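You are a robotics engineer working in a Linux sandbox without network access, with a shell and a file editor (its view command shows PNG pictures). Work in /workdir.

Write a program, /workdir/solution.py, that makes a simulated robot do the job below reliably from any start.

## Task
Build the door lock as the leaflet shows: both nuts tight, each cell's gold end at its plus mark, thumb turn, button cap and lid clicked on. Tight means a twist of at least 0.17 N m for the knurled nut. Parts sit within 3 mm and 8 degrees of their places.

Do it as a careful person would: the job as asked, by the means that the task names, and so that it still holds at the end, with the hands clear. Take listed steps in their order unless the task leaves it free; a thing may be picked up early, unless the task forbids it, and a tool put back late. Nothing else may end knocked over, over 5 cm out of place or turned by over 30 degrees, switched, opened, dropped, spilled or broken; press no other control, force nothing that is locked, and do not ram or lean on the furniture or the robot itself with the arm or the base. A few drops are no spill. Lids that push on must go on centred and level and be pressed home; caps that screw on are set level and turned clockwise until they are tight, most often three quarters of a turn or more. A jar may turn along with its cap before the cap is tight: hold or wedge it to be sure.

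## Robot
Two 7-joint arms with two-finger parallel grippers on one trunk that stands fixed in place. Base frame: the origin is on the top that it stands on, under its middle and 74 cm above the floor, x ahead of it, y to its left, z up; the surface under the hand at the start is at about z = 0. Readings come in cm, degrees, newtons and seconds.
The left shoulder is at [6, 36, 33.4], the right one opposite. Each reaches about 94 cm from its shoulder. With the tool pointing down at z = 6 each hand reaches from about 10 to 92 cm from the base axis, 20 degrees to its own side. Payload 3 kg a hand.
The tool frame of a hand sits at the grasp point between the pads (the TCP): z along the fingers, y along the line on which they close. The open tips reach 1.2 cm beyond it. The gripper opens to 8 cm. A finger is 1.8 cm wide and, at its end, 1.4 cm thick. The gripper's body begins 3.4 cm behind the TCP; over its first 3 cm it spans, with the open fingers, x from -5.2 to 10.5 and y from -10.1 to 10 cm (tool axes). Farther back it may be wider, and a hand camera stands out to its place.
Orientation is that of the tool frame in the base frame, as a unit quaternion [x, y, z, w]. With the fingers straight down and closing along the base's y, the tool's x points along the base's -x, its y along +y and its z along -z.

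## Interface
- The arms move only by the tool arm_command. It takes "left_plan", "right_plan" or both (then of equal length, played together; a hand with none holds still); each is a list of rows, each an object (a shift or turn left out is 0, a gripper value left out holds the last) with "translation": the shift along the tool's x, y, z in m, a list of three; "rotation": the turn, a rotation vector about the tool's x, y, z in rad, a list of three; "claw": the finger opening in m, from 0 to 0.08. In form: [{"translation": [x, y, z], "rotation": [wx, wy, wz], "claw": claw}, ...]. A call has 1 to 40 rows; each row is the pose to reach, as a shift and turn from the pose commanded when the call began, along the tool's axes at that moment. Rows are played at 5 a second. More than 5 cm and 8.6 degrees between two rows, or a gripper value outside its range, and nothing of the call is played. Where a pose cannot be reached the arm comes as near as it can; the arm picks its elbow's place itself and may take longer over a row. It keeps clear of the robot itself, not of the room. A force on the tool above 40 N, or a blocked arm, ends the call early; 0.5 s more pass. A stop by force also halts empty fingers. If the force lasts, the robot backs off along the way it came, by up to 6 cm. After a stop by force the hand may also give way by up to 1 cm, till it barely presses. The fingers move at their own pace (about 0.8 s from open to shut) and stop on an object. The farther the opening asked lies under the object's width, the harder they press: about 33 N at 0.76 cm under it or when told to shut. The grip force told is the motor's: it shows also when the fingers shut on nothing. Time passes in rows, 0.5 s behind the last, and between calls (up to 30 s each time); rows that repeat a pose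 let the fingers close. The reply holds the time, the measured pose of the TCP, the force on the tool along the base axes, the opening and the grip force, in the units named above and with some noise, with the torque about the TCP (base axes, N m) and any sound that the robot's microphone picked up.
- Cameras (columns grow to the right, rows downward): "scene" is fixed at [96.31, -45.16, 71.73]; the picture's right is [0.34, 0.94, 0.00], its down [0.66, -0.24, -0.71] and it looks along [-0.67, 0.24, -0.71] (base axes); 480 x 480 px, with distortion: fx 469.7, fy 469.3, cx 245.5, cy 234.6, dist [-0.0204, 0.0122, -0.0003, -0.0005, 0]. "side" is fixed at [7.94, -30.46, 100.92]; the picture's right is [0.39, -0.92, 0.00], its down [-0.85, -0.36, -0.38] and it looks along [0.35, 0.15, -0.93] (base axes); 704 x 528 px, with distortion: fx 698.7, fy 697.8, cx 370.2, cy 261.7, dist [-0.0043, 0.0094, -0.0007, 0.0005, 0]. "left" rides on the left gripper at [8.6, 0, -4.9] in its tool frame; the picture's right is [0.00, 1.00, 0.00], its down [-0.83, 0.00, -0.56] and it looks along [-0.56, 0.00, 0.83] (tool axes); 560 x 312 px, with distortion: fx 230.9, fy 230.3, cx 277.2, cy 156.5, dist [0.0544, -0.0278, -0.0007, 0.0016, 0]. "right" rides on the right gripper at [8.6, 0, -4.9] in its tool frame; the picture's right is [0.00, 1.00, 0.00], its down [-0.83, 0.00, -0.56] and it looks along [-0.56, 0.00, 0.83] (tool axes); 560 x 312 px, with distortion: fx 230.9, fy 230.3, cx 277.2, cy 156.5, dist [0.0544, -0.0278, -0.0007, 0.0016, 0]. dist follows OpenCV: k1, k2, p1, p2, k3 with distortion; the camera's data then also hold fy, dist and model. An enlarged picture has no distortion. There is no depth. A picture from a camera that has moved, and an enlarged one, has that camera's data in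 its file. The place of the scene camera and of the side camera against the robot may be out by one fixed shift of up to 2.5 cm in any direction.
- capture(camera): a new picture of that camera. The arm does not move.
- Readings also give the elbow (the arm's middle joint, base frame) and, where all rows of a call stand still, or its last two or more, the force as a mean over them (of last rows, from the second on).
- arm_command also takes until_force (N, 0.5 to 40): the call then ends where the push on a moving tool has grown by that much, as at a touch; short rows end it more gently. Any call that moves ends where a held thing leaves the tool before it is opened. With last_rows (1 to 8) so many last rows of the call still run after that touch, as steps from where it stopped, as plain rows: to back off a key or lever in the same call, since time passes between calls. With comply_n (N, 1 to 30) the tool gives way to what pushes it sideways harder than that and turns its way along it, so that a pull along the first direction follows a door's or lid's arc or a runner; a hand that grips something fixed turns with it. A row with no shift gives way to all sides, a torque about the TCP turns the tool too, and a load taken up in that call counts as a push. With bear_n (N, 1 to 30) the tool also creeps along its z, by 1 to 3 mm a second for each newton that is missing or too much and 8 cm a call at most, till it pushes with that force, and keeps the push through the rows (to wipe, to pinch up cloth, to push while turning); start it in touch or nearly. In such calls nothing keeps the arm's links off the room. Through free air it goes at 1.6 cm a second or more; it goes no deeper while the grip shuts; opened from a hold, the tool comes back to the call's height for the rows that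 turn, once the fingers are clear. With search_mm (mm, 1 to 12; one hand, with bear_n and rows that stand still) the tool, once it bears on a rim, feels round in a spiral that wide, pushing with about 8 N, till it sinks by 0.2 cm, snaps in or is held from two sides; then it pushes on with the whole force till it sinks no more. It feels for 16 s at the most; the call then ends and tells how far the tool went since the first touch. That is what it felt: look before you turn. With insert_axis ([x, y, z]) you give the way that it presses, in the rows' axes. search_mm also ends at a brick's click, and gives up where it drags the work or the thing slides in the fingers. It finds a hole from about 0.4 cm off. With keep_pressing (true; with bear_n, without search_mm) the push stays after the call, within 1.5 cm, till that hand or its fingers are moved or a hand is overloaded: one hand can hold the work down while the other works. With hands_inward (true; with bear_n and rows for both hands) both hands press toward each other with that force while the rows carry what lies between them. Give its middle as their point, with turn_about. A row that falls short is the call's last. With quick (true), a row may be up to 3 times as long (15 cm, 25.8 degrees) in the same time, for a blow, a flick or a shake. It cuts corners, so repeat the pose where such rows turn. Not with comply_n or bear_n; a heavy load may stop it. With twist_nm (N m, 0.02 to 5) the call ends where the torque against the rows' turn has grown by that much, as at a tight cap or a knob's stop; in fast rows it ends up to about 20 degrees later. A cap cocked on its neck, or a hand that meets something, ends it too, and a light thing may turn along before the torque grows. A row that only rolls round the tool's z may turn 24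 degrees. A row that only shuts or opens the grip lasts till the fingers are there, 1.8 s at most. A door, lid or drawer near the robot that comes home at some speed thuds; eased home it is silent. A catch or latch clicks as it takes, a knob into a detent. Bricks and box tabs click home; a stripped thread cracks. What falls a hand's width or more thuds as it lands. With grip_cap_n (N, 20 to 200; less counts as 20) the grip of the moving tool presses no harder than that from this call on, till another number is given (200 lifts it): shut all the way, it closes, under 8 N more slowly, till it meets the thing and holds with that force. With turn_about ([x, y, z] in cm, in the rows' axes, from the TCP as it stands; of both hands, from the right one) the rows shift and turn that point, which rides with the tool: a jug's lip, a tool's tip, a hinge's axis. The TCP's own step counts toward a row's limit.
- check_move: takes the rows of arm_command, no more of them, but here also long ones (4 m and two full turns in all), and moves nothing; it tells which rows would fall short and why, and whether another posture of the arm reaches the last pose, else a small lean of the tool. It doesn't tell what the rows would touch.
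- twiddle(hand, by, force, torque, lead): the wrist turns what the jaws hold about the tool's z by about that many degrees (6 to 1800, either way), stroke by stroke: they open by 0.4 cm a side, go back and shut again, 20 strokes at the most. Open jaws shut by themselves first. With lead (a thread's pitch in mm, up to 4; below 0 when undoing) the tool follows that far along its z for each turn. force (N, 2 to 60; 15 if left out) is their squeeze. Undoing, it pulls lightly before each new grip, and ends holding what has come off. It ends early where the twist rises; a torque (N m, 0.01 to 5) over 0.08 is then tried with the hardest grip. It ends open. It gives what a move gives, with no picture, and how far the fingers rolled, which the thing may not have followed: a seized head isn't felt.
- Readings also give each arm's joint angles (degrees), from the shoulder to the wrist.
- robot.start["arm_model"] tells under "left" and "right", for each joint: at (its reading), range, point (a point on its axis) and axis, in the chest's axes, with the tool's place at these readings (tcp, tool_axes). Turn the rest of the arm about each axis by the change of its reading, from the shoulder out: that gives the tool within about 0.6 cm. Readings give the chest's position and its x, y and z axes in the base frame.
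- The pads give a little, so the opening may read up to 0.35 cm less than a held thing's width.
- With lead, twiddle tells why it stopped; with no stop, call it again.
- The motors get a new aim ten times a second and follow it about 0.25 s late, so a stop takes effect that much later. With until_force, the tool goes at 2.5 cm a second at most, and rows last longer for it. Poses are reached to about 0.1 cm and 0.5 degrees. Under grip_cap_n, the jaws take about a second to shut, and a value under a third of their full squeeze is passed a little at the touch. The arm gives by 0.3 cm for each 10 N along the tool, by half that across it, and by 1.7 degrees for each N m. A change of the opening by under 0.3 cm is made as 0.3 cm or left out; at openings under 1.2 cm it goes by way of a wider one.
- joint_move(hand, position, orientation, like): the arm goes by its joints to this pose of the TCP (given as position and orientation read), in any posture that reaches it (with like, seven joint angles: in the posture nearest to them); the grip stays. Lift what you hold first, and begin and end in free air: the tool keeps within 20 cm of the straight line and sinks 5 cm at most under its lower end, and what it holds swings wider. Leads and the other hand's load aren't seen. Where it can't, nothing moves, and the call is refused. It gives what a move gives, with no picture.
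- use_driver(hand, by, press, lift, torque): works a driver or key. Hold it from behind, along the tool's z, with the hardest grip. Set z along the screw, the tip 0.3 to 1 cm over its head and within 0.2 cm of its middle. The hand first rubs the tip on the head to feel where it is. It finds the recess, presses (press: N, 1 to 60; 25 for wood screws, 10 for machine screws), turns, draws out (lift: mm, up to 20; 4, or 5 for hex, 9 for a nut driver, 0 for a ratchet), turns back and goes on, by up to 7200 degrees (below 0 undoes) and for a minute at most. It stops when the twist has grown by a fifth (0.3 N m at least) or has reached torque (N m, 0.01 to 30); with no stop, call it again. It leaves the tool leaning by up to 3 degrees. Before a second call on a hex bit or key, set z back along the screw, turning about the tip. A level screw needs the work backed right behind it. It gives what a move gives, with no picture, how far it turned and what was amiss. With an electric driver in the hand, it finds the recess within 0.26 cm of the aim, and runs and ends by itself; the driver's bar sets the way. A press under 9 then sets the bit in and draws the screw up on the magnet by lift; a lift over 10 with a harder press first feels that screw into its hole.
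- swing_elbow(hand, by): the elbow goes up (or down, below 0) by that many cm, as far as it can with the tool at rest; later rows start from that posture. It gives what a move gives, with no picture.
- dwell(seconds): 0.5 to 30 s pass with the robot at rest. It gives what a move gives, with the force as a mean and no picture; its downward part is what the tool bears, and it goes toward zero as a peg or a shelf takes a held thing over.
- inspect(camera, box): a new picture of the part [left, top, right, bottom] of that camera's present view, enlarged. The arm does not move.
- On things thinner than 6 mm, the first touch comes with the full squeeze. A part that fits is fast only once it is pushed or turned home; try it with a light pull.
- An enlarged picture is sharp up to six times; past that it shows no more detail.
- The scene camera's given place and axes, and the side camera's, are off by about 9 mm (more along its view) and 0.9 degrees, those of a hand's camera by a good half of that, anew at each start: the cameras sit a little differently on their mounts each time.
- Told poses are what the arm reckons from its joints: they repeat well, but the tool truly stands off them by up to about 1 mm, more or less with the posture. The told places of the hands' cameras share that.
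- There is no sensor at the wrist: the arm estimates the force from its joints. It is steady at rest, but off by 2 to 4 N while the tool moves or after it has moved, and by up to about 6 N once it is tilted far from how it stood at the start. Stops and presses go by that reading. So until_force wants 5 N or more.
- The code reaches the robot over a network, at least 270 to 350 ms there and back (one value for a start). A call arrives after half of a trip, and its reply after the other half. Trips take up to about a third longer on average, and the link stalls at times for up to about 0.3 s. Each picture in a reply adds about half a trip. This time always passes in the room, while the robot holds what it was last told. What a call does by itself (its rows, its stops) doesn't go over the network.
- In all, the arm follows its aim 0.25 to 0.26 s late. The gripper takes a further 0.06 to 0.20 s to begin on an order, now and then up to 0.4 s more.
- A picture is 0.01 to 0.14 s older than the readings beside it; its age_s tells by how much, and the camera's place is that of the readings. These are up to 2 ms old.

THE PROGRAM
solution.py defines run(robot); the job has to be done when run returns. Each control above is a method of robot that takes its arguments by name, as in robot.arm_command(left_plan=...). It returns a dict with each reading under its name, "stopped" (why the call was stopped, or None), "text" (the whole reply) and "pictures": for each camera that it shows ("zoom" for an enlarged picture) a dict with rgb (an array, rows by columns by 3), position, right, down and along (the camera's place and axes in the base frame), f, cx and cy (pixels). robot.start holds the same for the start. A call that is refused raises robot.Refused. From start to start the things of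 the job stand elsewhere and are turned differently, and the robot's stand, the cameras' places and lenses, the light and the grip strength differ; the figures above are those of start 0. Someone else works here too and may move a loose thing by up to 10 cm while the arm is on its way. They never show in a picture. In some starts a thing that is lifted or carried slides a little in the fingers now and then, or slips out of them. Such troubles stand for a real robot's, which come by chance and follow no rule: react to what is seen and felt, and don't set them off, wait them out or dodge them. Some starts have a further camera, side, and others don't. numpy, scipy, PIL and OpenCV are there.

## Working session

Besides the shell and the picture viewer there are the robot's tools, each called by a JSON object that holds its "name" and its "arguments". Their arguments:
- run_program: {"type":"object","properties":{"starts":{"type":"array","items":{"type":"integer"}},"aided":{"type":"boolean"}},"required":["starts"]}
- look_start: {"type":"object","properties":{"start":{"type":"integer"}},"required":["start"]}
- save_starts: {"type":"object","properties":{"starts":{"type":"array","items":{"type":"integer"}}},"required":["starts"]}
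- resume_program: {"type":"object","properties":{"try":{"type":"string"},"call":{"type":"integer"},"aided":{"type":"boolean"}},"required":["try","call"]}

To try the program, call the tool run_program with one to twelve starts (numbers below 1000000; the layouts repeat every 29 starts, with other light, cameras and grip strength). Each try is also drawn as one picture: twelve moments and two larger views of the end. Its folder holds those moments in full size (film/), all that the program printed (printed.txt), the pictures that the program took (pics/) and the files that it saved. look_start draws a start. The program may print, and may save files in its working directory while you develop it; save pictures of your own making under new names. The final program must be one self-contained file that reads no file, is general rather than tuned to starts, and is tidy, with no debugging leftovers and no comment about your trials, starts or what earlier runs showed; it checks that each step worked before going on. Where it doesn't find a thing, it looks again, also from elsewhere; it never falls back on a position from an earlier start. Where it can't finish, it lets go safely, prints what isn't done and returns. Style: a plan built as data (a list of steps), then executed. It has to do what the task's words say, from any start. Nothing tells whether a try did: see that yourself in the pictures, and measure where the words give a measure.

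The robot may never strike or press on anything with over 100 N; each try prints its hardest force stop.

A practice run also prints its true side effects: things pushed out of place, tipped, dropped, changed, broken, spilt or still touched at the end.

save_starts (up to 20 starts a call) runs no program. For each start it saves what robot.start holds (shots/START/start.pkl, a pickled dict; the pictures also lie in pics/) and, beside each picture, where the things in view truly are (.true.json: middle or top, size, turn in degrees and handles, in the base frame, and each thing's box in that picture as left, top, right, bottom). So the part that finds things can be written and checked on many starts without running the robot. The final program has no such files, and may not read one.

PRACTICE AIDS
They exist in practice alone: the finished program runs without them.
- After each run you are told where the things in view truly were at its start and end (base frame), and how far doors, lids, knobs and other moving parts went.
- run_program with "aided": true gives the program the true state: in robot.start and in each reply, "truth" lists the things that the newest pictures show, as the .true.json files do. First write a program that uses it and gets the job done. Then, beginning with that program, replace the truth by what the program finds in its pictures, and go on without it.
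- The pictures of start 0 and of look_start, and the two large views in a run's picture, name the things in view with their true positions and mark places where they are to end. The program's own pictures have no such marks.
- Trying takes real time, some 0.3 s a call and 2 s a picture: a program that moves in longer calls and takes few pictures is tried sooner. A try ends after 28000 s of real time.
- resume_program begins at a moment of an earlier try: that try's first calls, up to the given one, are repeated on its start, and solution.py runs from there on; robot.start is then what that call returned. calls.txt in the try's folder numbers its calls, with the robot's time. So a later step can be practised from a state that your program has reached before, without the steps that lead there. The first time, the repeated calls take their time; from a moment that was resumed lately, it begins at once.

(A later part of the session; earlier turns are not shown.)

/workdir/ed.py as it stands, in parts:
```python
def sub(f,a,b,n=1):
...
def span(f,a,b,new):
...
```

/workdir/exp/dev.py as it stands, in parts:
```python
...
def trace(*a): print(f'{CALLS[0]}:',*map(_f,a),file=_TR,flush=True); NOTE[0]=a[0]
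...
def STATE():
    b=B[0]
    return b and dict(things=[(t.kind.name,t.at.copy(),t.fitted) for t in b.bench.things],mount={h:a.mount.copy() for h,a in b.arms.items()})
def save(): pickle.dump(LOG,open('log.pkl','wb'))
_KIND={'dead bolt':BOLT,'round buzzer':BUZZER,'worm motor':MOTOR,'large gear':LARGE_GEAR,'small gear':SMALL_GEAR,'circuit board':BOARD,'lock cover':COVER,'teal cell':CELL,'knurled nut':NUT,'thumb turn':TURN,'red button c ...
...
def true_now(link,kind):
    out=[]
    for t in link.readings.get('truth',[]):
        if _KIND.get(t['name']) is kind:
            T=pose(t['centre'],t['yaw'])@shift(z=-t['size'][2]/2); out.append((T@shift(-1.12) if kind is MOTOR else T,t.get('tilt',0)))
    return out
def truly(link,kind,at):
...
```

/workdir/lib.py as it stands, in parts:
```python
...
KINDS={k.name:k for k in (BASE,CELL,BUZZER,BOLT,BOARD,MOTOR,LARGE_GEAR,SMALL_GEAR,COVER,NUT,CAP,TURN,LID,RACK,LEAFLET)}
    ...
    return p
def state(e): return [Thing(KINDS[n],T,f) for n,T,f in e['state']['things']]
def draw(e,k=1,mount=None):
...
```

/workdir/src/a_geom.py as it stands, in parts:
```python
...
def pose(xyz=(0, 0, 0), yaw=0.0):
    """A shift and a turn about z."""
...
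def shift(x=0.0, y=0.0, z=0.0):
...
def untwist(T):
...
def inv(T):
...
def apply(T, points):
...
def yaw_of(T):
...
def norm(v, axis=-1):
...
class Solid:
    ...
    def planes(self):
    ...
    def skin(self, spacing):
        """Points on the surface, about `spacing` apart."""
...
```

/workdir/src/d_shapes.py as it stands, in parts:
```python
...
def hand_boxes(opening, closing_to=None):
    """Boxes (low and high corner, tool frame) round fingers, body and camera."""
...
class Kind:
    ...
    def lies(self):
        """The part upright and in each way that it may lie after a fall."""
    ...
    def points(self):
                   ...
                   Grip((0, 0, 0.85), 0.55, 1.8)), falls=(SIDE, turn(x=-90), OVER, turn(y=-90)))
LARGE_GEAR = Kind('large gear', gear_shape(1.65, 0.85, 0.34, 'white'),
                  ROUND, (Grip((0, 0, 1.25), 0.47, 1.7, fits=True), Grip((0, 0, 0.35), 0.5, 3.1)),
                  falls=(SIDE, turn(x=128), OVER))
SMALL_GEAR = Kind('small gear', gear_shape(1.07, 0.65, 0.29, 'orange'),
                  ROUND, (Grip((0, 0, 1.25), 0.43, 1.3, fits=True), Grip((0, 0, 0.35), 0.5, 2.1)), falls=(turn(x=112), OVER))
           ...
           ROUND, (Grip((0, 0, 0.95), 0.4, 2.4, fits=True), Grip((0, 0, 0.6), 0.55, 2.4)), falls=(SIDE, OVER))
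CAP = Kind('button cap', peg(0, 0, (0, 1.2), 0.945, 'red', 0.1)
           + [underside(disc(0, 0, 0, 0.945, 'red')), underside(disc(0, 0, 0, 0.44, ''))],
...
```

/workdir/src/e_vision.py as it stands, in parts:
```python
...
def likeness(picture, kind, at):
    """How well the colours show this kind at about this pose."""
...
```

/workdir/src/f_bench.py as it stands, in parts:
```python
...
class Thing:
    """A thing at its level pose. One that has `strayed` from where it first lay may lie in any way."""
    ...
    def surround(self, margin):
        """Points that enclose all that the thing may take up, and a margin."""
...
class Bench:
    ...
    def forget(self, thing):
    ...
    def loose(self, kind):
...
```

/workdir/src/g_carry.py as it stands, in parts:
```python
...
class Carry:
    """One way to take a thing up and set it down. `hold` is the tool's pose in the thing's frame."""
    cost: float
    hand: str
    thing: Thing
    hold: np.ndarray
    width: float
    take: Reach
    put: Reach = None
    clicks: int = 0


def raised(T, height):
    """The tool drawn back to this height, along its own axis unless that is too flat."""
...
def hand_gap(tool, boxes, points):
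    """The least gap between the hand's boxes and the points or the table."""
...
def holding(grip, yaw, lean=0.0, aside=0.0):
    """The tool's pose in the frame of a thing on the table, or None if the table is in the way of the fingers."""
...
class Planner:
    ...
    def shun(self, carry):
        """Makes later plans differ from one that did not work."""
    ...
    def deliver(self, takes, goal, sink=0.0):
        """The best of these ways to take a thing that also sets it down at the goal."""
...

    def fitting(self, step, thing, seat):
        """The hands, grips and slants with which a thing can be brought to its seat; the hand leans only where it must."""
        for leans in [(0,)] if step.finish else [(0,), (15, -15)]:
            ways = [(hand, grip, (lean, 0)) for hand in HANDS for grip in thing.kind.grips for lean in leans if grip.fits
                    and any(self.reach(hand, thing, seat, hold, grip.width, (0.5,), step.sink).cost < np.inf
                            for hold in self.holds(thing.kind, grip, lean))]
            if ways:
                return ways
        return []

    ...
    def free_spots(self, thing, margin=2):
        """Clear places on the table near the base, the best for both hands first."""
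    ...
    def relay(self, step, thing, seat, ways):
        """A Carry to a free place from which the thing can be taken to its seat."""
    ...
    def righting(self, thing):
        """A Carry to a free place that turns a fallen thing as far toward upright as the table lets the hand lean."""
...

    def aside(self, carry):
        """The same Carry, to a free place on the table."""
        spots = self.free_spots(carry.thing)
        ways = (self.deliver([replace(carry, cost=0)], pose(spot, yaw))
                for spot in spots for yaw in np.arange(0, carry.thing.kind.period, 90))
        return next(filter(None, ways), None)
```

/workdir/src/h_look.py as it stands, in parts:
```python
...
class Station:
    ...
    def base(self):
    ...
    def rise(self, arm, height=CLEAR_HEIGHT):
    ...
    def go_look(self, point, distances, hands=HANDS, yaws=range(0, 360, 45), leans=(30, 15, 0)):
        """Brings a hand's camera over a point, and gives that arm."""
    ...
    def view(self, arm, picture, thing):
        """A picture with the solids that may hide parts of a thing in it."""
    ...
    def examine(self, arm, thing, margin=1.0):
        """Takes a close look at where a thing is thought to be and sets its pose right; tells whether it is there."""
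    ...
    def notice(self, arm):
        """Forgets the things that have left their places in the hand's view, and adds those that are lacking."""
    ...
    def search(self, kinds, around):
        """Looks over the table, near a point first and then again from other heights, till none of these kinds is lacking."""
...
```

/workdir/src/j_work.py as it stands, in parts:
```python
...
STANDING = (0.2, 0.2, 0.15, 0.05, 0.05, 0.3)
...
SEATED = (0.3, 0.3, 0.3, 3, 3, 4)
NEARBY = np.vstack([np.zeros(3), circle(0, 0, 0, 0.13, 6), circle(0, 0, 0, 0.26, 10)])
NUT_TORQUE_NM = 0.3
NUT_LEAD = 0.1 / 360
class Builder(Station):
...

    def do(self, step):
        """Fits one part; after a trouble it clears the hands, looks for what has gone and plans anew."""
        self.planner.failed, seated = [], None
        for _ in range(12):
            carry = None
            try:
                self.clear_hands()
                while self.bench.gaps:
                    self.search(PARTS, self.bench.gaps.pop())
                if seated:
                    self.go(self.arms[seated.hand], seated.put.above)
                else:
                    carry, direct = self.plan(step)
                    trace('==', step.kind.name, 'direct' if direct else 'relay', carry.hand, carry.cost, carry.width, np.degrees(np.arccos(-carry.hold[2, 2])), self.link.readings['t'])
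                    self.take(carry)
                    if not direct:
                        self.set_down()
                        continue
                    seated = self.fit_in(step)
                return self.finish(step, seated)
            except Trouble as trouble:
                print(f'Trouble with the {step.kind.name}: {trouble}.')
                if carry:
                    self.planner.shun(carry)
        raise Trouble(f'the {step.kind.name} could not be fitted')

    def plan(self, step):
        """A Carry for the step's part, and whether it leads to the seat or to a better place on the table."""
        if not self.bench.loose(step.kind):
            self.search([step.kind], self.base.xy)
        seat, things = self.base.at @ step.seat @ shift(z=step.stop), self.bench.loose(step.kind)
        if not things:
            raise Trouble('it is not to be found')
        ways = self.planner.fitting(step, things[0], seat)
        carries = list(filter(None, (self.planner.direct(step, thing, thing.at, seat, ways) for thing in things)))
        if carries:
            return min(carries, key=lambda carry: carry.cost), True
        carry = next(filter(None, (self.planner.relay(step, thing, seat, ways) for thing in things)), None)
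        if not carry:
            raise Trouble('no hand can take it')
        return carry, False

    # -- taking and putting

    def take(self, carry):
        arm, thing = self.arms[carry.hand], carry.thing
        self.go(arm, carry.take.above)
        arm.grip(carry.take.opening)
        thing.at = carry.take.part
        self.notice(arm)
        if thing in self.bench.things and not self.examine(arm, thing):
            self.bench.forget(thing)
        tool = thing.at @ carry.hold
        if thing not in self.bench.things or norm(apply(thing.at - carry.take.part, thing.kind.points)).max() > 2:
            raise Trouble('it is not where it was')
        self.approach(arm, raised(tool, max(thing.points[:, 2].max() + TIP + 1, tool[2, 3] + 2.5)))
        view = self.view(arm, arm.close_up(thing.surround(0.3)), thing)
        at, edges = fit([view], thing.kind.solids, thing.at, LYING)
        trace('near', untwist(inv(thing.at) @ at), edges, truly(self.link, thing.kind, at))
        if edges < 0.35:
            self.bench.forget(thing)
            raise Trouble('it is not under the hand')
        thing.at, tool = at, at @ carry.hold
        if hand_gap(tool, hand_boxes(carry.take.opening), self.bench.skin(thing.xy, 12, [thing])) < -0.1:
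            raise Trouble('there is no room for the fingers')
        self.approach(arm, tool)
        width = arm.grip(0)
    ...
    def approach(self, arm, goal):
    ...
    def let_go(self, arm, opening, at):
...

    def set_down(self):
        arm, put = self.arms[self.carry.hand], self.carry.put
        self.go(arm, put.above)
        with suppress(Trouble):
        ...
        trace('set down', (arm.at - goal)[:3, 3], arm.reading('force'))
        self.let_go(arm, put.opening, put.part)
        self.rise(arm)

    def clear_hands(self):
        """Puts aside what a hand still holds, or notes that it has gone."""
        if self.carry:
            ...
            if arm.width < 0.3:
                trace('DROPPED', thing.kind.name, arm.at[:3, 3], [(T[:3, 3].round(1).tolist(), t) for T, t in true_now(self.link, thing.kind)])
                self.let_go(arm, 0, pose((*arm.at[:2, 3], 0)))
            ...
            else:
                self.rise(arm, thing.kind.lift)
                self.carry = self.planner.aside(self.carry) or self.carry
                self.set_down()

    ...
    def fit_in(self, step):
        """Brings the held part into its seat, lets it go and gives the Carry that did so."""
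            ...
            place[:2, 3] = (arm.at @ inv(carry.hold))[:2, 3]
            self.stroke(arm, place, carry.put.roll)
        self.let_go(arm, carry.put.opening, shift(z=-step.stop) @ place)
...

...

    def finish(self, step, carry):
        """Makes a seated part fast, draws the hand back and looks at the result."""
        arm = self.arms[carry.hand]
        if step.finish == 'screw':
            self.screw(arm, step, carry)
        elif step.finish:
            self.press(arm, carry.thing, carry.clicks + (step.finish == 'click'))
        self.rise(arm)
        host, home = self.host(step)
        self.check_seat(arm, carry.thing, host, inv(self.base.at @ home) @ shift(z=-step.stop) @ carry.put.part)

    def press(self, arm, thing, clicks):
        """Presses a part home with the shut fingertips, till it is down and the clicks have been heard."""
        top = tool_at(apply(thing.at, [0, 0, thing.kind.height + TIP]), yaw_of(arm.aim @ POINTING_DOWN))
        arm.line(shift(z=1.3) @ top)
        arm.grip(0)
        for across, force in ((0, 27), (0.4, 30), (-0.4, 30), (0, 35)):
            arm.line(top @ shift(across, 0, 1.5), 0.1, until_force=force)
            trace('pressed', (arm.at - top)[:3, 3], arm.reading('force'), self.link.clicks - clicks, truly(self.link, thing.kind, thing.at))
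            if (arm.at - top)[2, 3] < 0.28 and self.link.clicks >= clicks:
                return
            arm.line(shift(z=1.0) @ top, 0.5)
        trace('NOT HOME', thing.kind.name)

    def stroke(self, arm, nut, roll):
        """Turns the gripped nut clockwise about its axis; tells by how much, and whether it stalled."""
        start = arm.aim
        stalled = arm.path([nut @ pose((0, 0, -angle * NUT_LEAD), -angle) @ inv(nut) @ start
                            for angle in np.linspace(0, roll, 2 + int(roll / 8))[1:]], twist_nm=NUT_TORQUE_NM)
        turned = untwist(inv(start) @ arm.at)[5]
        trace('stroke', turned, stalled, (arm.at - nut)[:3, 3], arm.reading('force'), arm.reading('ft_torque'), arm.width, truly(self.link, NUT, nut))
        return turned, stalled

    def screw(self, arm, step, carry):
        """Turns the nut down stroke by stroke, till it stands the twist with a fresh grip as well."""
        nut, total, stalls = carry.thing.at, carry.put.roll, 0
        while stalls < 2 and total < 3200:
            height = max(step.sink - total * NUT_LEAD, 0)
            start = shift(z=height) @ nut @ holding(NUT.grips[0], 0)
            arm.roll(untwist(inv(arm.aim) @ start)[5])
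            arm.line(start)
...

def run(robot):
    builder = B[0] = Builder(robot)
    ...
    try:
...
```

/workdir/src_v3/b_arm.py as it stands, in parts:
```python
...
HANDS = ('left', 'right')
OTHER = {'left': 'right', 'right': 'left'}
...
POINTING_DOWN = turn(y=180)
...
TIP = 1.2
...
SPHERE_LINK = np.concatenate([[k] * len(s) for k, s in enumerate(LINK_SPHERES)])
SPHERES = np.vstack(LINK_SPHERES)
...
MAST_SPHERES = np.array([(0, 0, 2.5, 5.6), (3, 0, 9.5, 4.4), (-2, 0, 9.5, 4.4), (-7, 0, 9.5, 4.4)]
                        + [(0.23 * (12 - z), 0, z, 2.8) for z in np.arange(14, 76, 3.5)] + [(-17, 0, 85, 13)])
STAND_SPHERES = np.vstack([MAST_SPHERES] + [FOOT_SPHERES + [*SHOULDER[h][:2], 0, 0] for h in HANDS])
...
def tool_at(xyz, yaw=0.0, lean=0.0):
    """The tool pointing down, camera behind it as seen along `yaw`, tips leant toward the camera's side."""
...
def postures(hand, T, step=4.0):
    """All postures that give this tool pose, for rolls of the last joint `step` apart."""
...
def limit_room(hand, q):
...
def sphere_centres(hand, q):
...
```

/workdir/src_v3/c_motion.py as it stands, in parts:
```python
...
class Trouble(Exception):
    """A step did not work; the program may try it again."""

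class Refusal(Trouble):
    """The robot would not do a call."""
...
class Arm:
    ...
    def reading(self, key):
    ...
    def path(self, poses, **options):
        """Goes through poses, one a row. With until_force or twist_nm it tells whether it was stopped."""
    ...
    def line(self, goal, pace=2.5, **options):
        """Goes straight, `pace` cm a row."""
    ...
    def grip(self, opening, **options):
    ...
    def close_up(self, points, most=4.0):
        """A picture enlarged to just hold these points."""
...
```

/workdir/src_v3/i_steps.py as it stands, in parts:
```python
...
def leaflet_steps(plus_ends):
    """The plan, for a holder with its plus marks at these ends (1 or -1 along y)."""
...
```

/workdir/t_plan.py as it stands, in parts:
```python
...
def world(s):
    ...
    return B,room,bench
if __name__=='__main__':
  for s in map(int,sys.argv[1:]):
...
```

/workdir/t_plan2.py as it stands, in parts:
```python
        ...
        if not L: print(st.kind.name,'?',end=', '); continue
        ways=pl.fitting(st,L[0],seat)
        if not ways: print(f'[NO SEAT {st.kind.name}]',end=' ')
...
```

```bash
cd /workdir && for d in runs/0{15,16,17,18,19,20,21}_*; do grep -h " grip \[" $d/trace.txt | awk '{print $NF}' | sort -n | sed -n '1p;$p' | tr '\n' ' '; done; echo; grep -h -E "screwed" runs/*/trace.txt | cut -c1-60; grep -h -E "DROPPED|!! trouble" runs/020*/trace.txt | cut -c1-170 | head -50
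```

```text
[32.30] [33.50] [40.30] [41.60] [37.60] [38.20] [19.30] [25.30] [35.40] [36.80] [22.40] [30.50] [32.40] [33.40] [40.60] [41.50] [36.40] [37.70] [31.30] [32.70] [37.00] [37.10] [32.30] [32.30] [26.40] [27.30] [28.10] [28.50] 
877: screwed 3243.64 0 1506.50
996: screwed 2342.17 2 1748.50
556: screwed 2147.55 2 1015.30
761: screwed 2216.98 2 1300.10
862: screwed 2238.40 2 1515.80
620: screwed 2175.97 2 1113.20
721: screwed 2204.47 2 1328.70
106:    !! trouble: no hand can look there
135:    !! trouble: no hand can look there
276:    !! trouble: the left arm was stopped on its way
276: DROPPED bolt [47.75 -22.10 17.59] [([49.0, -21.4, 0.0], 0)]
313:    !! trouble: joint_move was refused: it found no way there; nothing moved
333:    !! trouble: no hand can look there
345:    !! trouble: no hand can look there
397:    !! trouble: no hand can look there
400:    !! trouble: no hand can look there
473:    !! trouble: no hand can look there
473:    !! trouble: no hand can look there
476:    !! trouble: joint_move was refused: it found no way there; nothing moved
676:    !! trouble: the right arm was stopped on its way
676: DROPPED nut [49.94 -12.58 26.27] [([51.1, -37.2, 0.0], 0), ([50.6, -8.1, 1.2], 84)]
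1047:    !! trouble: no hand can take it
1047:    !! trouble: no hand can take it
1047:    !! trouble: no hand can take it
1047:    !! trouble: no hand can take it
1047:    !! trouble: no hand can take it
1047:    !! trouble: no hand can take it
1047:    !! trouble: no hand can take it
1047:    !! trouble: no hand can take it
1047:    !! trouble: no hand can take it
1047:    !! trouble: no hand can take it
1047:    !! trouble: no hand can take it
1047:    !! trouble: no hand can take it
1047:    !! trouble: the thumb turn could not be fitted
67:    !! trouble: no hand can look there
67:    !! trouble: no hand can look there
70:    !! trouble: no hand can look there
156:    !! trouble: it is not under the hand
230:    !! trouble: the left arm was stopped on its way
230: DROPPED bolt [57.62 4.28 20.77] [([58.1, 2.2, 0.0], 0)]
579:    !! trouble: the right arm was stopped on its way
579: DROPPED nut [34.16 -66.18 20.81] [([31.0, -23.1, 5.0], 0), ([20.1, -76.3, 0.3], 40)]
588:    !! trouble: no hand can look there
591:    !! trouble: no hand can look there
603:    !! trouble: no hand can look there
603:    !! trouble: no hand can look there
610:    !! trouble: no hand can look there
615:    !! trouble: no hand can look there
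626:    !! trouble: no hand can look there
629:    !! trouble: no hand can look there
629:    !! trouble: no hand can look there
631:    !! trouble: no hand can look there
650:    !! trouble: no hand can look there
650:    !! trouble: no hand can look there
658:    !! trouble: no hand can look there
666:    !! trouble: no hand can look there
681:    !! trouble: no hand can look theregrep: runs/018_start3/trace.txt: No such file or directory
grep: runs/019_start0/trace.txt: No such file or directory
```

```bash
cd /workdir && python - <<'E'
from ed import *
span('src/j_work.py','    def do(self','    # -- taking and putting','''    def do(self, step):
        """Fits one part; after a trouble it clears the hands, looks for what has gone and plans anew."""
        self.planner.failed, seated = [], None
        for _ in range(16):
            carry = None
            try:
                self.clear_hands()
                while self.bench.gaps:
                    self.search(PARTS, self.bench.gaps.pop())
                if seated and seated.thing in self.bench.things:
                    self.go(self.arms[seated.hand], seated.put.above)
                else:
                    carry, direct = self.plan(step)
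                    trace('==', step.kind.name, 'direct' if direct else 'righting' if carry.thing.fallen else 'relay', carry.hand, carry.cost, carry.width, np.degrees(np.arccos(-carry.hold[2, 2])), self.link.readings['t'])
                    self.take(carry)
                    if not direct:
                        self.set_down(sure=not carry.thing.fallen)
                        continue
                    seated = self.fit_in(step)
                return self.finish(step, seated)
            except Trouble as trouble:
                print(f'Trouble with the {step.kind.name}: {trouble}.')
                if carry:
                    self.planner.shun(carry)
        raise Impasse(f'the {step.kind.name} could not be fitted')

    def plan(self, step):
        """A Carry for the step's part, and whether it leads to the seat or to a better place on the table."""
        seat = self.base.at @ step.seat @ shift(z=step.stop)
        ways = self.planner.fitting(step, seat)
        for _ in range(2):
            if not self.bench.loose(step.kind):
                self.search([step.kind], self.base.xy)
            things = sorted(self.bench.loose(step.kind), key=lambda thing: thing.fallen)
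            carries = list(filter(None, (self.planner.direct(step, t, t.at, seat, ways) for t in things if not t.fallen)))
            if carries:
                return min(carries, key=lambda carry: carry.cost), True
            for thing in things:
                carry = self.planner.righting(thing) if thing.fallen else self.planner.relay(step, thing, seat, ways)
                if carry:
                    return carry, False
                self.bench.forget(thing)
        raise Impasse(f'no hand can take the {step.kind.name}' if things else f'the {step.kind.name} is not to be found')

''')
span('src/j_work.py','    def take(self','        view = self.view(arm, arm.close_up(thing.surround(0.3))','''    def take(self, carry):
        arm, thing, kind = self.arms[carry.hand], carry.thing, carry.thing.kind

        def confirm():
            if thing in self.bench.things and not self.examine(arm, thing):
                self.bench.forget(thing)
            if thing not in self.bench.things or thing.kind is not kind or norm(apply(thing.at - carry.take.part, kind.points)).max() > 2:
                raise Trouble('it does not lie as it did')

        self.go(arm, carry.take.above)
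        arm.grip(carry.take.opening)
        thing.at = carry.take.part
        self.notice(arm)
        confirm()
        tool = thing.at @ carry.hold
        self.approach(arm, raised(tool, max(thing.points[:, 2].max() + TIP + 1, tool[2, 3] + 2.5)))
        if thing.strayed:
            confirm()
''')
sub('src/j_work.py',"truly(self.link, thing.kind, at))\n        if edges < 0.35","truly(self.link, kind.part, at @ kind.rest))\n        if edges < 0.35")
sub('src/j_work.py','''    def set_down(self):
        arm, put = self.arms[self.carry.hand], self.carry.put
''','''    def set_down(self, sure):
        """Puts the held thing on the table. Unless it is sure to stay as it is put, it has to be found again."""
        arm, thing, put = self.arms[self.carry.hand], self.carry.thing, self.carry.put
''')
sub('src/j_work.py','''        self.let_go(arm, put.opening, put.part)
        self.rise(arm)
''','''        self.let_go(arm, put.opening, put.part)
        if not sure:
            self.bench.forget(thing)
        self.rise(arm)
''')
sub('src/j_work.py',"""                self.carry = self.planner.aside(self.carry) or self.carry
                self.set_down()""","""                self.carry = self.planner.aside(self.carry)
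                self.set_down(sure=False)""")
sub('src/j_work.py',"true_now(self.link, thing.kind)","true_now(self.link, thing.kind.part)")
span('src/j_work.py','    def finish(','def run(','''    def finish(self, step, carry):
        """Makes a seated part fast, draws the hand back and looks at the result."""
        arm, fast = self.arms[carry.hand], True
        if step.finish == 'screw':
            fast = self.screw(arm, step, carry)
        elif step.finish:
            fast = self.press(arm, carry.thing, carry.clicks + (step.finish == 'click'))
        self.rise(arm)
        host, home = self.host(step)
        seat = inv(self.base.at @ home) @ shift(z=-step.stop) @ carry.put.part
        carry.thing.at = host.at @ seat
        arms = itertools.chain([arm], (self.go_look(carry.thing.at[:3, 3], (distance,)) for distance in (22, 30)))
        if not any(self.is_seated(looking, carry.thing, host, seat) for looking in arms):
            self.bench.forget(carry.thing)
            raise Trouble('it is not in its seat')
        if not fast:
            raise Trouble('it is not fast')

    def press(self, arm, thing, clicks):
        """Presses a part with the shut fingertips; tells whether it went down and the clicks have been heard."""
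        top = tool_at(apply(thing.at, [0, 0, thing.kind.height + TIP]), yaw_of(arm.aim @ POINTING_DOWN))
        arm.line(shift(z=1.3) @ top)
        arm.grip(0)
        for across, force in ((0, 27), (0.4, 30), (-0.4, 30), (0, 35)):
            arm.line(top @ shift(across, 0, 1.5), 0.1, until_force=force)
            trace('pressed', (arm.at - top)[:3, 3], arm.reading('force'), self.link.clicks - clicks, truly(self.link, thing.kind, thing.at))
            if (arm.at - top)[2, 3] < 0.32 and self.link.clicks >= clicks:
                return True
            arm.line(shift(z=1.0) @ top, 0.5)
        return False

    def stroke(self, arm, nut, carry):
        """Turns the gripped nut clockwise about its axis; tells by how much, and whether it stalled."""
        start, roll = arm.aim, carry.put.roll
        stalled = arm.path([nut @ pose((0, 0, -angle * NUT_LEAD), -angle) @ inv(nut) @ start
                            for angle in np.linspace(0, roll, 2 + int(roll / 8))[1:]],
                           twist_nm=float(np.clip(0.009 * arm.reading('grip_force'), *NUT_TORQUE_NM)))
        turned = untwist(inv(start) @ arm.at)[5]
        carry.turned += turned
        trace('stroke', turned, stalled, (arm.at - nut)[:3, 3], arm.reading('force'), arm.reading('ft_torque'), arm.width, truly(self.link, NUT, nut))
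        return turned, stalled

    def screw(self, arm, step, carry):
        """Turns the nut down stroke by stroke; tells whether it stands the twist, with fresh grips as well."""
        nut, stalls, limit = carry.thing.at, 0, carry.turned + 1.5 * step.sink / NUT_LEAD
        arm.grip(carry.put.opening)
        while carry.turned < limit:
            height = max(step.sink - carry.turned * NUT_LEAD, 0)
            start = shift(z=height) @ nut @ holding(NUT.grips[0], 0)
            arm.roll(untwist(inv(arm.aim) @ start)[5])
            arm.line(start)
            held = arm.grip(0) > NUT.grips[0].width - 0.7
            turned, stalled = self.stroke(arm, nut, carry) if held else (0, False)
            stalls = stalled * (1 + stalls * (turned < 30))
            arm.grip(carry.put.opening)
            if not held or stalls >= (2 if height < 0.07 else 5):
                trace('screwed', carry.turned, stalls, self.link.readings['t'])
                return held
        return False

    def is_seated(self, arm, thing, host, seat):
        """Whether a close look shows a part in its seat on the host, and the right way round."""
        picture = arm.close_up(thing.surround(4))
        seen, _ = fit([self.view(arm, picture, host)], host.kind.solids, host.at, STANDING, 0.25)
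        at, edges = fit([self.view(arm, picture, thing)], thing.kind.solids, seen @ seat, SEATED)
        off = untwist(inv(seen @ seat) @ at)
        colours, reversed_colours = (likeness(picture, thing.kind, at @ way) for way in EITHER_WAY)
        trace('seated', off, edges, colours, reversed_colours, truly(self.link, thing.kind, host.at @ seat))
        return edges > 0.45 and colours > max(0.35, reversed_colours - 0.15) and np.all(np.abs(off) < (0.5, 0.5, 0.6, 7, 7, 8))


''')
sub('src/j_work.py',"self.stroke(arm, place, carry.put.roll)","self.stroke(arm, place, carry)")
sub('src/j_work.py',"NUT_TORQUE_NM = 0.3","NUT_TORQUE_NM = (0.21, 0.3)")
sub('src/j_work.py',"    except Trouble as trouble:\n        print(f'Stopped","    except (Trouble, Impasse) as trouble:\n        print(f'Stopped")
sub('src/c_motion.py','''class Refusal(Trouble):''','''class Impasse(Exception):
    """The job cannot be brought any further."""


class Refusal(Trouble):''')
sub('src/g_carry.py',"    clicks: int = 0\n","    clicks: int = 0\n    turned: float = 0.0\n")
sub('src/g_carry.py','''    def fitting(self, step, thing, seat):
        """The hands, grips and slants with which a thing can be brought to its seat; the hand leans only where it must."""
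''','''    def fitting(self, step, seat):
        """The hands, grips and slants with which a part can be brought to its seat; the hand leans only where it must."""
        thing = Thing(step.kind, seat)
''')
span('src/g_carry.py','    def aside(',None,'''    def aside(self, carry):
        """The same Carry, to a free place on the table or else back to where it began."""
        spots = self.free_spots(carry.thing)
        ways = (self.deliver([replace(carry, cost=0)], pose(spot, yaw))
                for spot in spots for yaw in np.arange(0, carry.thing.kind.period, 90))
        return next(filter(None, ways), replace(carry, put=carry.take))
''')
sub('t_plan2.py',"pl.fitting(st,L[0],seat)","pl.fitting(st,seat)")
sub('exp/dev.py',"things=[(t.kind.name,t.at.copy(),t.fitted) for t in b.bench.things]","things=[(t.kind.name,t.at.copy(),t.fitted,t.kind.part.lies.index(t.kind)) for t in b.bench.things]")
sub('lib.py',"[Thing(KINDS[n],T,f) for n,T,f in e['state']['things']]","[Thing(KINDS[n].lies[v[0] if v else 0],T,f) for n,T,f,*v in e['state']['things']]")
sub('exp/dev.py',"if _KIND.get(t['name']) is kind:","if _KIND.get(t['name']) is kind.part:")
E
(python t_plan2.py 0 2 3 9 10 11 > o1.txt 2>&1 & python t_plan2.py 15 19 22 23 4 6 > o2.txt 2>&1; wait); cat o1.txt o2.txt
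```

```text
0 [ 31. -16.] -45.0: l14 l17 l19 l20 l9 l15 l7 <r24/25> l10 r11 r11 r14~90 r6~150 <r7> l4 l9 19
2 [ 31. -24.] -90.0: l13 l13 l13 l15 [BUZZER [ 19. -31.] 175] <r12/15> l8 l8 l9 <r6> <r6> <r17/25> <r13> <r16> <r23/25> r13 32
3 [ 31. -16.] -45.0: l14 l16 <l12> <r15/15> r10 <l11> [BOARD [ 12. -23.] 77] <l13> r12 l7 r9 l7~90 r6~150 l6 l8 l5 21
9 [ 26. -19.] -90.0: l14 l16 l17 <l10> <l11/15> [NO SEAT bolt] [BOLT [ 28. -41.] -133] l6 <r14> l16 l8 <r6> <r19/35> <r14> [BUTTON CAP [ 20. -35.] 76] <r12> l4 34
10 [ 26. -19.] -90.0: l14 l15 l14 <l9> buzzer ?, [NO SEAT bolt] [BOLT [ 25. -40.] -78] <l13> l9 <r6> l6 <r6> l8~90 <r10/15> <r13> <r8> l4 18
11 [ 25. -19.] -90.0: l14 l16 l20 <l13> l10 [NO SEAT bolt] [BOLT [ 10. -21.] -33] l7 <l11> <r7> l9 <r6> <r24/45> <r12> l7 <r13/15> l4 21
15 [ 31. -16.] -45.0: r20 r22 <r17> <l13> l9 <l13> l5 l11 r18 [SMALL GEAR [ 12. -25.] 108] r9 r14~90 r6~150 l11 <l12> l5 20
19 [ 31. -16.] -45.0: l22 <r11> <r15> <l9> l11 <r10> <r9> [MOTOR [9. 3.] 26] l6 l8 r9 r14~90 r6~150 l7 l25 l4 23
22 [ 26. -19.] -90.0: l14 l15 l17 l16 <r8> [NO SEAT bolt] [BOLT [  5. -24.] -167] l6 l14 [LARGE GEAR [ 16. -25.] 17] l8 <r8> l9~90 <r18/15> l7 <r8> l6 19
23 [ 31. -16.] -45.0: l14 l16 l16 [CELL [10.  0.] 129] l10 <l19/15> <l16> r13 l7 l9 r10 r15~90 r13~150 l7 l6 l4 20
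4 [ 31. -17.] -45.0: l16 <r10> <r11> <l15> <l12> <l14/15> l9 <r14/15> r13 l8 r10 l7~90 l6~150 l8 l7 l4 28
6 [ 31. -17.] -45.0: l14 l16 l20 r21 <l13> <l14> <l16> l12 l7 r9 r9 l7~90 l5~150 l8 l4 l6 25
```

```bash
cd /workdir && cat > t_why.py <<'E'
from t_plan import *
def gaps(room,hand,q):
    c,r,l=sphere_centres(hand,q),SPHERES[:,3],SPHERE_LINK; i,j=SELF_PAIRS.T; o=l>=2; out={}
    g=norm(c[:,i]-c[:,j])-r[i]-r[j]; out['self01']=g[:,l[i]<2].min(1); out['self']=g[:,l[i]>=2].min(1)
    out['table']=(c[...,2]-r)[:,l<6].min(1)
    d=lambda S:(cdist(c[:,o].reshape(-1,3),S[:,:3])-S[:,3]).min(1).reshape(len(q),-1).__sub__(r[o]).min(1)
    n=len(MAST_SPHERES); out['mast']=d(STAND_SPHERES[:n]); out['feet']=d(STAND_SPHERES[n:])
    out['other']=d(np.c_[sphere_centres(OTHER[hand],room.parked[OTHER[hand]][None])[0],r])
    out['wall']=np.min([(c[:,o]@w[:3]+w[3]-r[o]).min(1) for w in room.walls],0)
    out['tall']=((c@room.tall[0].planes[:,:3].T+room.tall[0].planes[:,3]).max(-1)-r).min(1)
    out['lim']=limit_room(hand,q); return out
def report(room,hand,T,tag):
    q=postures(hand,T)
    if not len(q): return (-99,tag+' no IK')
    G=gaps(room,hand,q); need=dict(self01=3.6,self=-.5,table=4.5,mast=0,feet=3.6,other=4.1,wall=0,tall=0,lim=8.3)
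    M=np.array([(G[k]-v-.7)/(4 if k=='lim' else 1) for k,v in need.items()]); ok=(np.abs(q[:,2])<100)&(np.abs(q[:,4])<120)&(q[:,3]>35)
    b=(M.min(0)-20*~ok).argmax(); return (M.min(0)[b]-20*~ok[b],f"{tag} q{q[b].round().astype(int).tolist()} "+' '.join(f'{k}{G[k][b]:.1f}' for k,m in zip(need,M[:,b]) if m<0.5))
def why(s,name,seat=False,leans=(0,15,-15,25,-25,35,45),top=4):
    B,room,bench=world(s); pl=Planner(room,bench); k=KINDS[name]
    for st in leaflet_steps((1,-1,1,-1)):
        L=bench.loose(st.kind)
        if st.kind is k: break
        if L: L[0].at=B@st.seat; L[0].fitted=True
    th=Thing(k,B@st.seat) if seat else min(bench.loose(k),key=lambda t:t.xy[0])
    pts=bench.skin(th.xy,12,[th]); R=[]
    for h in HANDS:
      for gi,g in enumerate(k.grips):
        if seat and not g.fits: continue
        for lean in leans:
          for y0 in [y for y in g.yaws if y<k.period]:
            hold=holding(g,y0,lean,.45*np.sign(lean)*(not seat))
            if hold is None: continue
            for y in range(0,360,k.period):
                T=th.at@pose(yaw=y)@hold; hg=hand_gap(T,hand_boxes(g.width+.6,g.width),pts)
                if hg<.03: continue
                a=report(room,h,T,'low'); b=report(room,h,raised(T,k.lift+2*abs(T[2,0])),'high') if a[0]>-5 else (-99,'')
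                R.append((min(a[0],b[0]),f'{h} g{gi} lean{lean} yaw{yaw_of(T@POINTING_DOWN):.0f} | {a[1]} | {b[1]}'))
    print('##',s,name,th.xy.round(1),round(yaw_of(th.at)),'seat'*seat)
    for m,t in sorted(R,key=lambda r:-r[0])[:top]: print(f'  {m:.1f}',t)
if __name__=='__main__':
    why(9,'bolt',True); why(2,'buzzer'); why(3,'board'); why(9,'button cap'); why(15,'small gear'); why(19,'motor'); why(22,'large gear'); why(22,'bolt'); why(23,'cell'); why(11,'bolt')
E
python t_why.py
```

```text
## 9 bolt [ 23.3 -27.6] -90 seat
  -0.2 left g0 lean0 yaw90 | low q[-40, 53, -39, 99, 45, 45, 169] feet4.2 other4.8 | high q[-42, 39, -36, 102, 30, 49, 177] other4.6
  -0.2 left g0 lean0 yaw-90 | low q[-56, 46, -20, 101, 23, 38, 1] feet4.2 other4.8 | high q[-42, 39, -36, 102, 30, 49, -3] other4.6
  -3.7 left g0 lean15 yaw-90 | low q[-46, 60, -40, 83, 41, 68, -7] feet2.8 other3.1 | high q[-38, 66, -63, 75, 55, 88, -11] other1.1
  -3.7 left g0 lean-15 yaw90 | low q[-46, 60, -40, 83, 41, 68, 173] feet2.8 other3.1 | high q[-38, 66, -63, 75, 55, 88, 169] other1.1
## 2 buzzer [ 18.7 -31.4] 175 
  -0.6 right g0 lean45 yaw-5 | low q[-72, 39, 54, 166, -46, 52, 43] self014.3 feet3.7 lim7.9 | high q[97, 67, -87, 147, 50, 104, -41] 
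  -1.3 left g0 lean35 yaw70 | low q[-34, 64, -39, 102, 70, 4, 173] feet3.0 other4.1 | high q[-5, 58, -63, 122, 77, 17, 173] 
  -1.6 right g0 lean35 yaw70 | low q[161, 78, -56, 171, 87, 81, -73] self014.1 feet3.0 lim2.6 | high q[-60, 80, 94, 163, -64, 111, 35] 
  -1.6 left g0 lean-15 yaw175 | low q[-28, 87, -72, 82, 69, 69, 81] feet2.7 other4.6 | high q[-27, 73, -72, 83, 55, 73, 85] 
## 3 board [ 12.3 -23.3] 77 
  -0.1 right g0 lean45 yaw77 | low q[3, 30, 49, 164, -46, 55, 27] self014.8 feet4.2 lim9.6 | high q[-18, 46, 86, 146, -37, 89, 31] 
  -1.1 left g0 lean-15 yaw-103 | low q[-83, 38, -3, 122, -23, 7, 41] feet3.2 other5.1 | high q[-50, 21, -30, 133, 14, 16, 13] 
  -2.0 left g0 lean35 yaw77 | low q[-75, 45, 2, 124, 42, -27, 165] mast-0.1 feet2.3 other3.2 lim6.0 | high q[-66, 13, -20, 136, -108, 6, -55] 
  -2.0 right g0 lean35 yaw77 | low q[155, 36, -58, 170, 57, 47, -45] self013.2 feet2.3 lim3.9 | high q[-33, 77, 92, 157, -57, 104, 47] 
## 9 button cap [ 19.6 -35.3] 76 
  -2.4 right g0 lean45 yaw-59 | low q[-67, 20, 37, 174, 19, 31, 11] feet1.9 lim0.3 | high q[-120, -78, 91, 153, 59, 117, -37] 
  -3.1 right g0 lean35 yaw-59 | low q[94, 78, -64, 173, 102, 108, -21] self014.0 feet1.2 lim0.6 | high q[77, 88, -93, 165, 68, 120, -33] self014.5 lim9.4
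  -3.6 left g0 lean15 yaw46 | low q[-68, 55, -12, 87, -6, 32, -115] feet1.3 other1.2 lim4.0 | high q[-63, 40, -14, 95, -6, 38, -115] other3.2 lim4.0
  -4.1 left g0 lean15 yaw61 | low q[-49, 61, -34, 88, 35, 31, 205] feet0.2 other2.8 lim4.0 | high q[-29, 57, -56, 97, 50, 44, 197] other3.7
## 15 small gear [ 11.5 -24.6] 108 
  -1.0 right g0 lean45 yaw18 | low q[-54, 53, 56, 168, -60, 59, 59] self013.8 feet3.3 lim5.7 | high q[-67, 75, 86, 153, -45, 94, 63] 
  -1.0 left g0 lean45 yaw18 | low q[-26, 64, -51, 112, 2, 28, -79] feet3.3 other3.8 | high q[-16, 43, -52, 114, -16, 48, -67] 
  -1.0 left g0 lean-25 yaw-147 | low q[-31, 57, -46, 116, 40, 20, 49] feet3.3 other5.2 | high q[-18, 39, -57, 125, 17, 27, 65] 
  -1.0 left g0 lean-25 yaw-87 | low q[-83, 41, 6, 121, 46, -10, -39] mast1.0 feet3.3 other5.2 | high q[-49, 21, -27, 135, 63, 4, -47] 
## 19 motor [9.5 3.1] 26 
  -1.4 right g0 lean45 yaw26 | low q[-10, 92, 69, 129, -59, 76, 83] mast-0.7 lim6.9 | high q[99, 32, -41, 113, 40, 90, 11] 
  -1.4 left g0 lean45 yaw26 | low q[-2, 40, -59, 158, -63, 12, -19] mast-0.7 | high q[-138, 51, 95, 156, -77, 100, -11] 
  -1.4 left g0 lean-25 yaw-154 | low q[-13, 37, -36, 159, 69, -3, 41] mast-0.7 | high q[-12, -25, -59, 166, -68, 51, 141] wall0.3 lim8.1
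  -1.4 right g0 lean-25 yaw-154 | low q[-5, 72, 66, 139, -67, 57, -89] mast-0.7 | high q[133, 16, -61, 138, 37, 60, -161] 
## 22 large gear [ 16.3 -25.2] 17 
  -0.0 left g0 lean35 yaw2 | low q[-25, 68, -54, 100, 25, 48, -83] feet4.3 other5.0 | high q[-14, 64, -65, 95, 25, 64, -83] 
  -1.0 right g0 lean35 yaw2 | low q[128, 50, -67, 169, 81, 76, -29] mast1.0 feet4.3 lim5.0 | high q[-88, 84, 89, 161, -56, 95, 71] 
  -1.0 left g0 lean25 yaw2 | low q[-35, 57, -43, 104, 18, 41, -83] feet3.3 other4.4 | high q[-37, 39, -38, 103, -1, 53, -71] 
  -1.7 left g0 lean15 yaw2 | low q[-80, 42, 1, 106, -26, 38, -59] feet2.6 other3.5 | high q[-33, 40, -46, 107, 18, 48, -87] other4.2
## 22 bolt [  4.7 -24.1] -167 
  -2.0 left g1 lean-25 yaw-77 | low q[-104, 42, 20, 120, 55, -9, -71] mast-0.8 feet2.3 other4.7 | high q[-14, 59, -78, 134, 102, 53, -79] 
  -2.1 right g1 lean-25 yaw-77 | low q[143, 44, -52, 162, -116, -32, -77] self013.0 mast0.0 feet2.3 lim0.5 | high q[-21, 93, 93, 171, -68, 110, -129] lim2.6
  -3.1 left g1 lean-15 yaw-77 | low q[-88, 39, -1, 121, 28, 7, -39] mast-0.7 feet1.2 other3.1 | high q[-44, 28, -45, 128, 54, 26, -55] mast0.2 other3.8
  -4.2 left g1 lean35 yaw103 | low q[-94, 45, -6, 125, -36, -28, 197] mast-3.1 feet0.1 other1.3 lim4.9 | high q[-25, 27, -63, 139, 112, 26, 73] mast-2.6
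## 23 cell [10.3  0.1] 129 
  -0.1 right g4 lean-25 yaw-141 | low q[87, 23, -8, 144, 32, 38, -169] mast0.6 | high q[127, 15, -55, 137, 29, 60, -169] 
  -0.1 right g4 lean45 yaw39 | low q[84, 32, -11, 130, 32, 64, 7] mast0.6 | high q[101, 36, -42, 108, 34, 93, 3] 
  -0.1 left g4 lean45 yaw39 | low q[-62, 21, -6, 154, -101, 42, -7] mast0.6 | high q[-143, 47, 98, 162, -84, 94, -19] 
  -0.2 left g4 lean-25 yaw-141 | low q[-12, 43, -62, 158, -56, -15, 133] mast0.6 | high q[-15, -21, -58, 166, -73, 43, 133] lim8.1
## 11 bolt [ 10. -21.] -33 
  0.2 left g1 lean-15 yaw-123 | low q[-85, 36, -4, 124, -39, 10, 73] feet4.5 | high q[-108, 18, 23, 133, -41, 24, 73] 
  -0.5 left g1 lean35 yaw57 | low q[-36, 53, -49, 130, -34, -14, -87] feet3.8 other4.7 | high q[-17, 21, -64, 143, -67, 6, -67] 
  -0.5 right g1 lean35 yaw57 | low q[-29, 53, 62, 166, -69, 63, 55] self014.7 feet3.8 lim7.7 | high q[-38, 78, 90, 155, -55, 97, 59] 
  -1.4 left g1 lean0 yaw-123 | low q[-104, 38, 16, 119, -23, 26, 53] feet2.9 other4.4 | high q[-51, 26, -35, 122, 24, 39, 21] other3.4
```

```bash
cd /workdir && cat exp/probe.py t_probe.py t_probe2.py t_probe3.py; ls runs/018_start3 runs/019_start0; head -c 1200 runs/019_start0/printed.txt
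```

```text
def run(robot):
    st=Station(robot); room=st.room; out=[]
    st.find_base()
    rng=np.random.default_rng(1)
    for hand in HANDS:
        o=OTHER[hand]
        st.park(st.arms[o])
        arm=st.arms[hand]
        for yaw0 in (0,90,180,270):
          for y0 in (-22,0,12):
            q,c=room.choices(hand,tool_at((33,y0,16),yaw0))
            if not len(q): continue
            try: arm.travel(q[0])
            except Trouble: continue
            pickle.dump(out,open('probe.pkl','wb'))
            for n in range(24):
                tgt=[np.array([0,0.]),SHOULDER['left'][:2],SHOULDER['right'][:2]][n%3]
                if abs(tgt[1]-y0)>40: continue
                a=np.radians(rng.uniform(-60,60)); d=np.array([np.cos(a),np.sin(a)])
                z=rng.choice([3,3,8,16]); yaw=yaw0+rng.uniform(-45,45); lean=rng.choice([0,0,0,15,-15,30])
                poses=[tool_at((*(tgt+d*r),z),yaw,lean) for r in np.linspace(30,6,40)]
                rows=[]
                for T in poses:
                    m=untwist(inv(arm.aim)@T); rows.append({'translation':(m[:3]/100).tolist(),'rotation':np.radians(m[3:]).tolist()})
                try: r=robot.check_move(**{hand+'_plan':rows})
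                except robot.Refused as e: print(e); continue
                out.append(dict(hand=hand,q=arm.q,other=room.posture[o].copy(),poses=poses,text=r['text'],reply={k:v for k,v in r.items() if k not in('text','pictures')}))
    pickle.dump(out,open('probe.pkl','wb')); print(len(out))
from lib import *
import re,collections
P=pickle.load(open('runs/017_start1/probe.pkl','rb'))
rows=[]
for p in P:
    m=re.search(r'\(row (\d+): ([^;]*); short by ([\d.]+)',p['text'])
    n=int(m[1]) if m else 41
    why=m[2] if m else 'ok'
    if n<3: continue
    h=p['hand']; q=follow(h,p['q'],p['poses'][0],12)[-1]; Q=[q]
    for T in p['poses'][1:min(n,40)]: Q.append(follow(h,Q[-1],T,1)[-1])
    rows.append((h,np.array(Q),p['other'],why))
pickle.dump(rows,open('probe_rows.pkl','wb'))
print(collections.Counter(r[3] for r in rows))
from lib import *
import collections
rows=pickle.load(open('probe_rows.pkl','rb'))
out=collections.defaultdict(list)
for h,Q,o,why in rows:
    if 'meet' not in why: continue
    c=sphere_centres(h,Q[-1:])[0]; R=SPHERES[:,3]
    oc=sphere_centres(OTHER[h],o[None])[0]
    groups={'mast':MAST_SPHERES,'ownfoot':FOOT_SPHERES+[*SHOULDER[h][:2],0,0],'otherfoot':FOOT_SPHERES+[*SHOULDER[OTHER[h]][:2],0,0],'otherarm':np.c_[oc,R]}
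    best=[]
    for g,F in groups.items():
        d=cdist(c,F[:,:3])-F[:,3]-R[:,None]; d[SPHERE_LINK<2]=99
        i,j=np.unravel_index(d.argmin(),d.shape); best.append((d[i,j],g,i,j))
    i,j=SELF_PAIRS.T; d=norm(c[i]-c[j])-R[i]-R[j]; k=d.argmin(); best.append((d[k],'self',j[k],i[k]))
    d,g,i,j=min(best)
    out[g,int(SPHERE_LINK[i]),tuple(SPHERES[i].round(1).tolist())].append((round(float(d),1),int(j)))
for k in sorted(out): print(k,' '.join(f'{d}/{j}' for d,j in sorted(out[k])))
from lib import *
rows=pickle.load(open('probe_rows.pkl','rb'))
np.set_printoptions(linewidth=200,suppress=True,precision=0)
n=0
for h,Q,o,why in rows:
    if why.startswith('joint 4 ') and n<6: n+=1; print(h,Q[-1],why[:12],len(Q))
i,j=SELF_PAIRS.T; R=SPHERES[:,3]
ok=[];bad=[]
for h,Q,o,why in rows:
    c=sphere_centres(h,Q); d=norm(c[:,i]-c[:,j])-R[i]-R[j]
    far=(SPHERE_LINK[i]<=1)
    F=np.vstack([FOOT_SPHERES+[*SHOULDER[k][:2],0,0] for k in HANDS]+[np.c_[sphere_centres(OTHER[h],o[None])[0],R]])
    m=SPHERE_LINK>=2
    rest=(cdist(c[-1][m],F[:,:3])-F[:,3]-R[m,None]).min()
    mast=(cdist(c[-1][m],MAST_SPHERES[:,:3])-MAST_SPHERES[:,3]-R[m,None]).min()
    if 'body' in why and rest>5 and mast>1: print(h,len(Q),Q[-1],round(d[-1,far].min(),1),round(d[-1,~far].min(),1),round(rest,1),round(mast,1))
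runs/018_start3:
calls.txt
film
film.png
printed.txt
solution.py

runs/019_start0:
calls.txt
film
film.png
printed.txt
solution.py
[ 31.35 -15.57   7.6 ] [ 0.1 -0.4  0.6] [ 0.03  0.13 -0.12] 2.09 None None [([31.4, -15.6, 6.6], 1)] 679.0
[0.126, 0.992, 0.0, 0.002]
[ 31.13 -15.59   7.17] [ 5.4  2.2 -0.3] [-0.01  0.07 -0.15] 1.96 None None [([31.2, -15.6, 6.4], 0)] 696.2
, 2.2, -0.3]
right_mean force: [1.11, 0.5, 6.01]
right_ft_torque: [-0.01, 0.07, -0.15]
right_gripper_width: 1.96
right_grip_force: 33.3
right_joint angles: [86.7, 3.9, -42.7, 168.4, 17.0, 9.0, 41.9]
right_elbow: [12.11, -28.22, 64.49]
right joints allow a turn about the tool's z of: [110.0, -260.0]
the right tool went since the first touch: [-0.24, -0.03, -0.44]
chest position: [-0.0, 0.0, 33.39]
chest axes: [[1.0, 0.0, 0.0], [0.0, 1.0, 0.0], [0.0, 0.0, 1.0]]
stops so far: 2, the hardest at 64 N
[ 31.13 -15.59   7.16] [ 5.7  2.5 -1. ] [-0.01  0.07 -0.15] 1.96 None None [([31.2, -15.6, 6.4], 0)] 697.5
```

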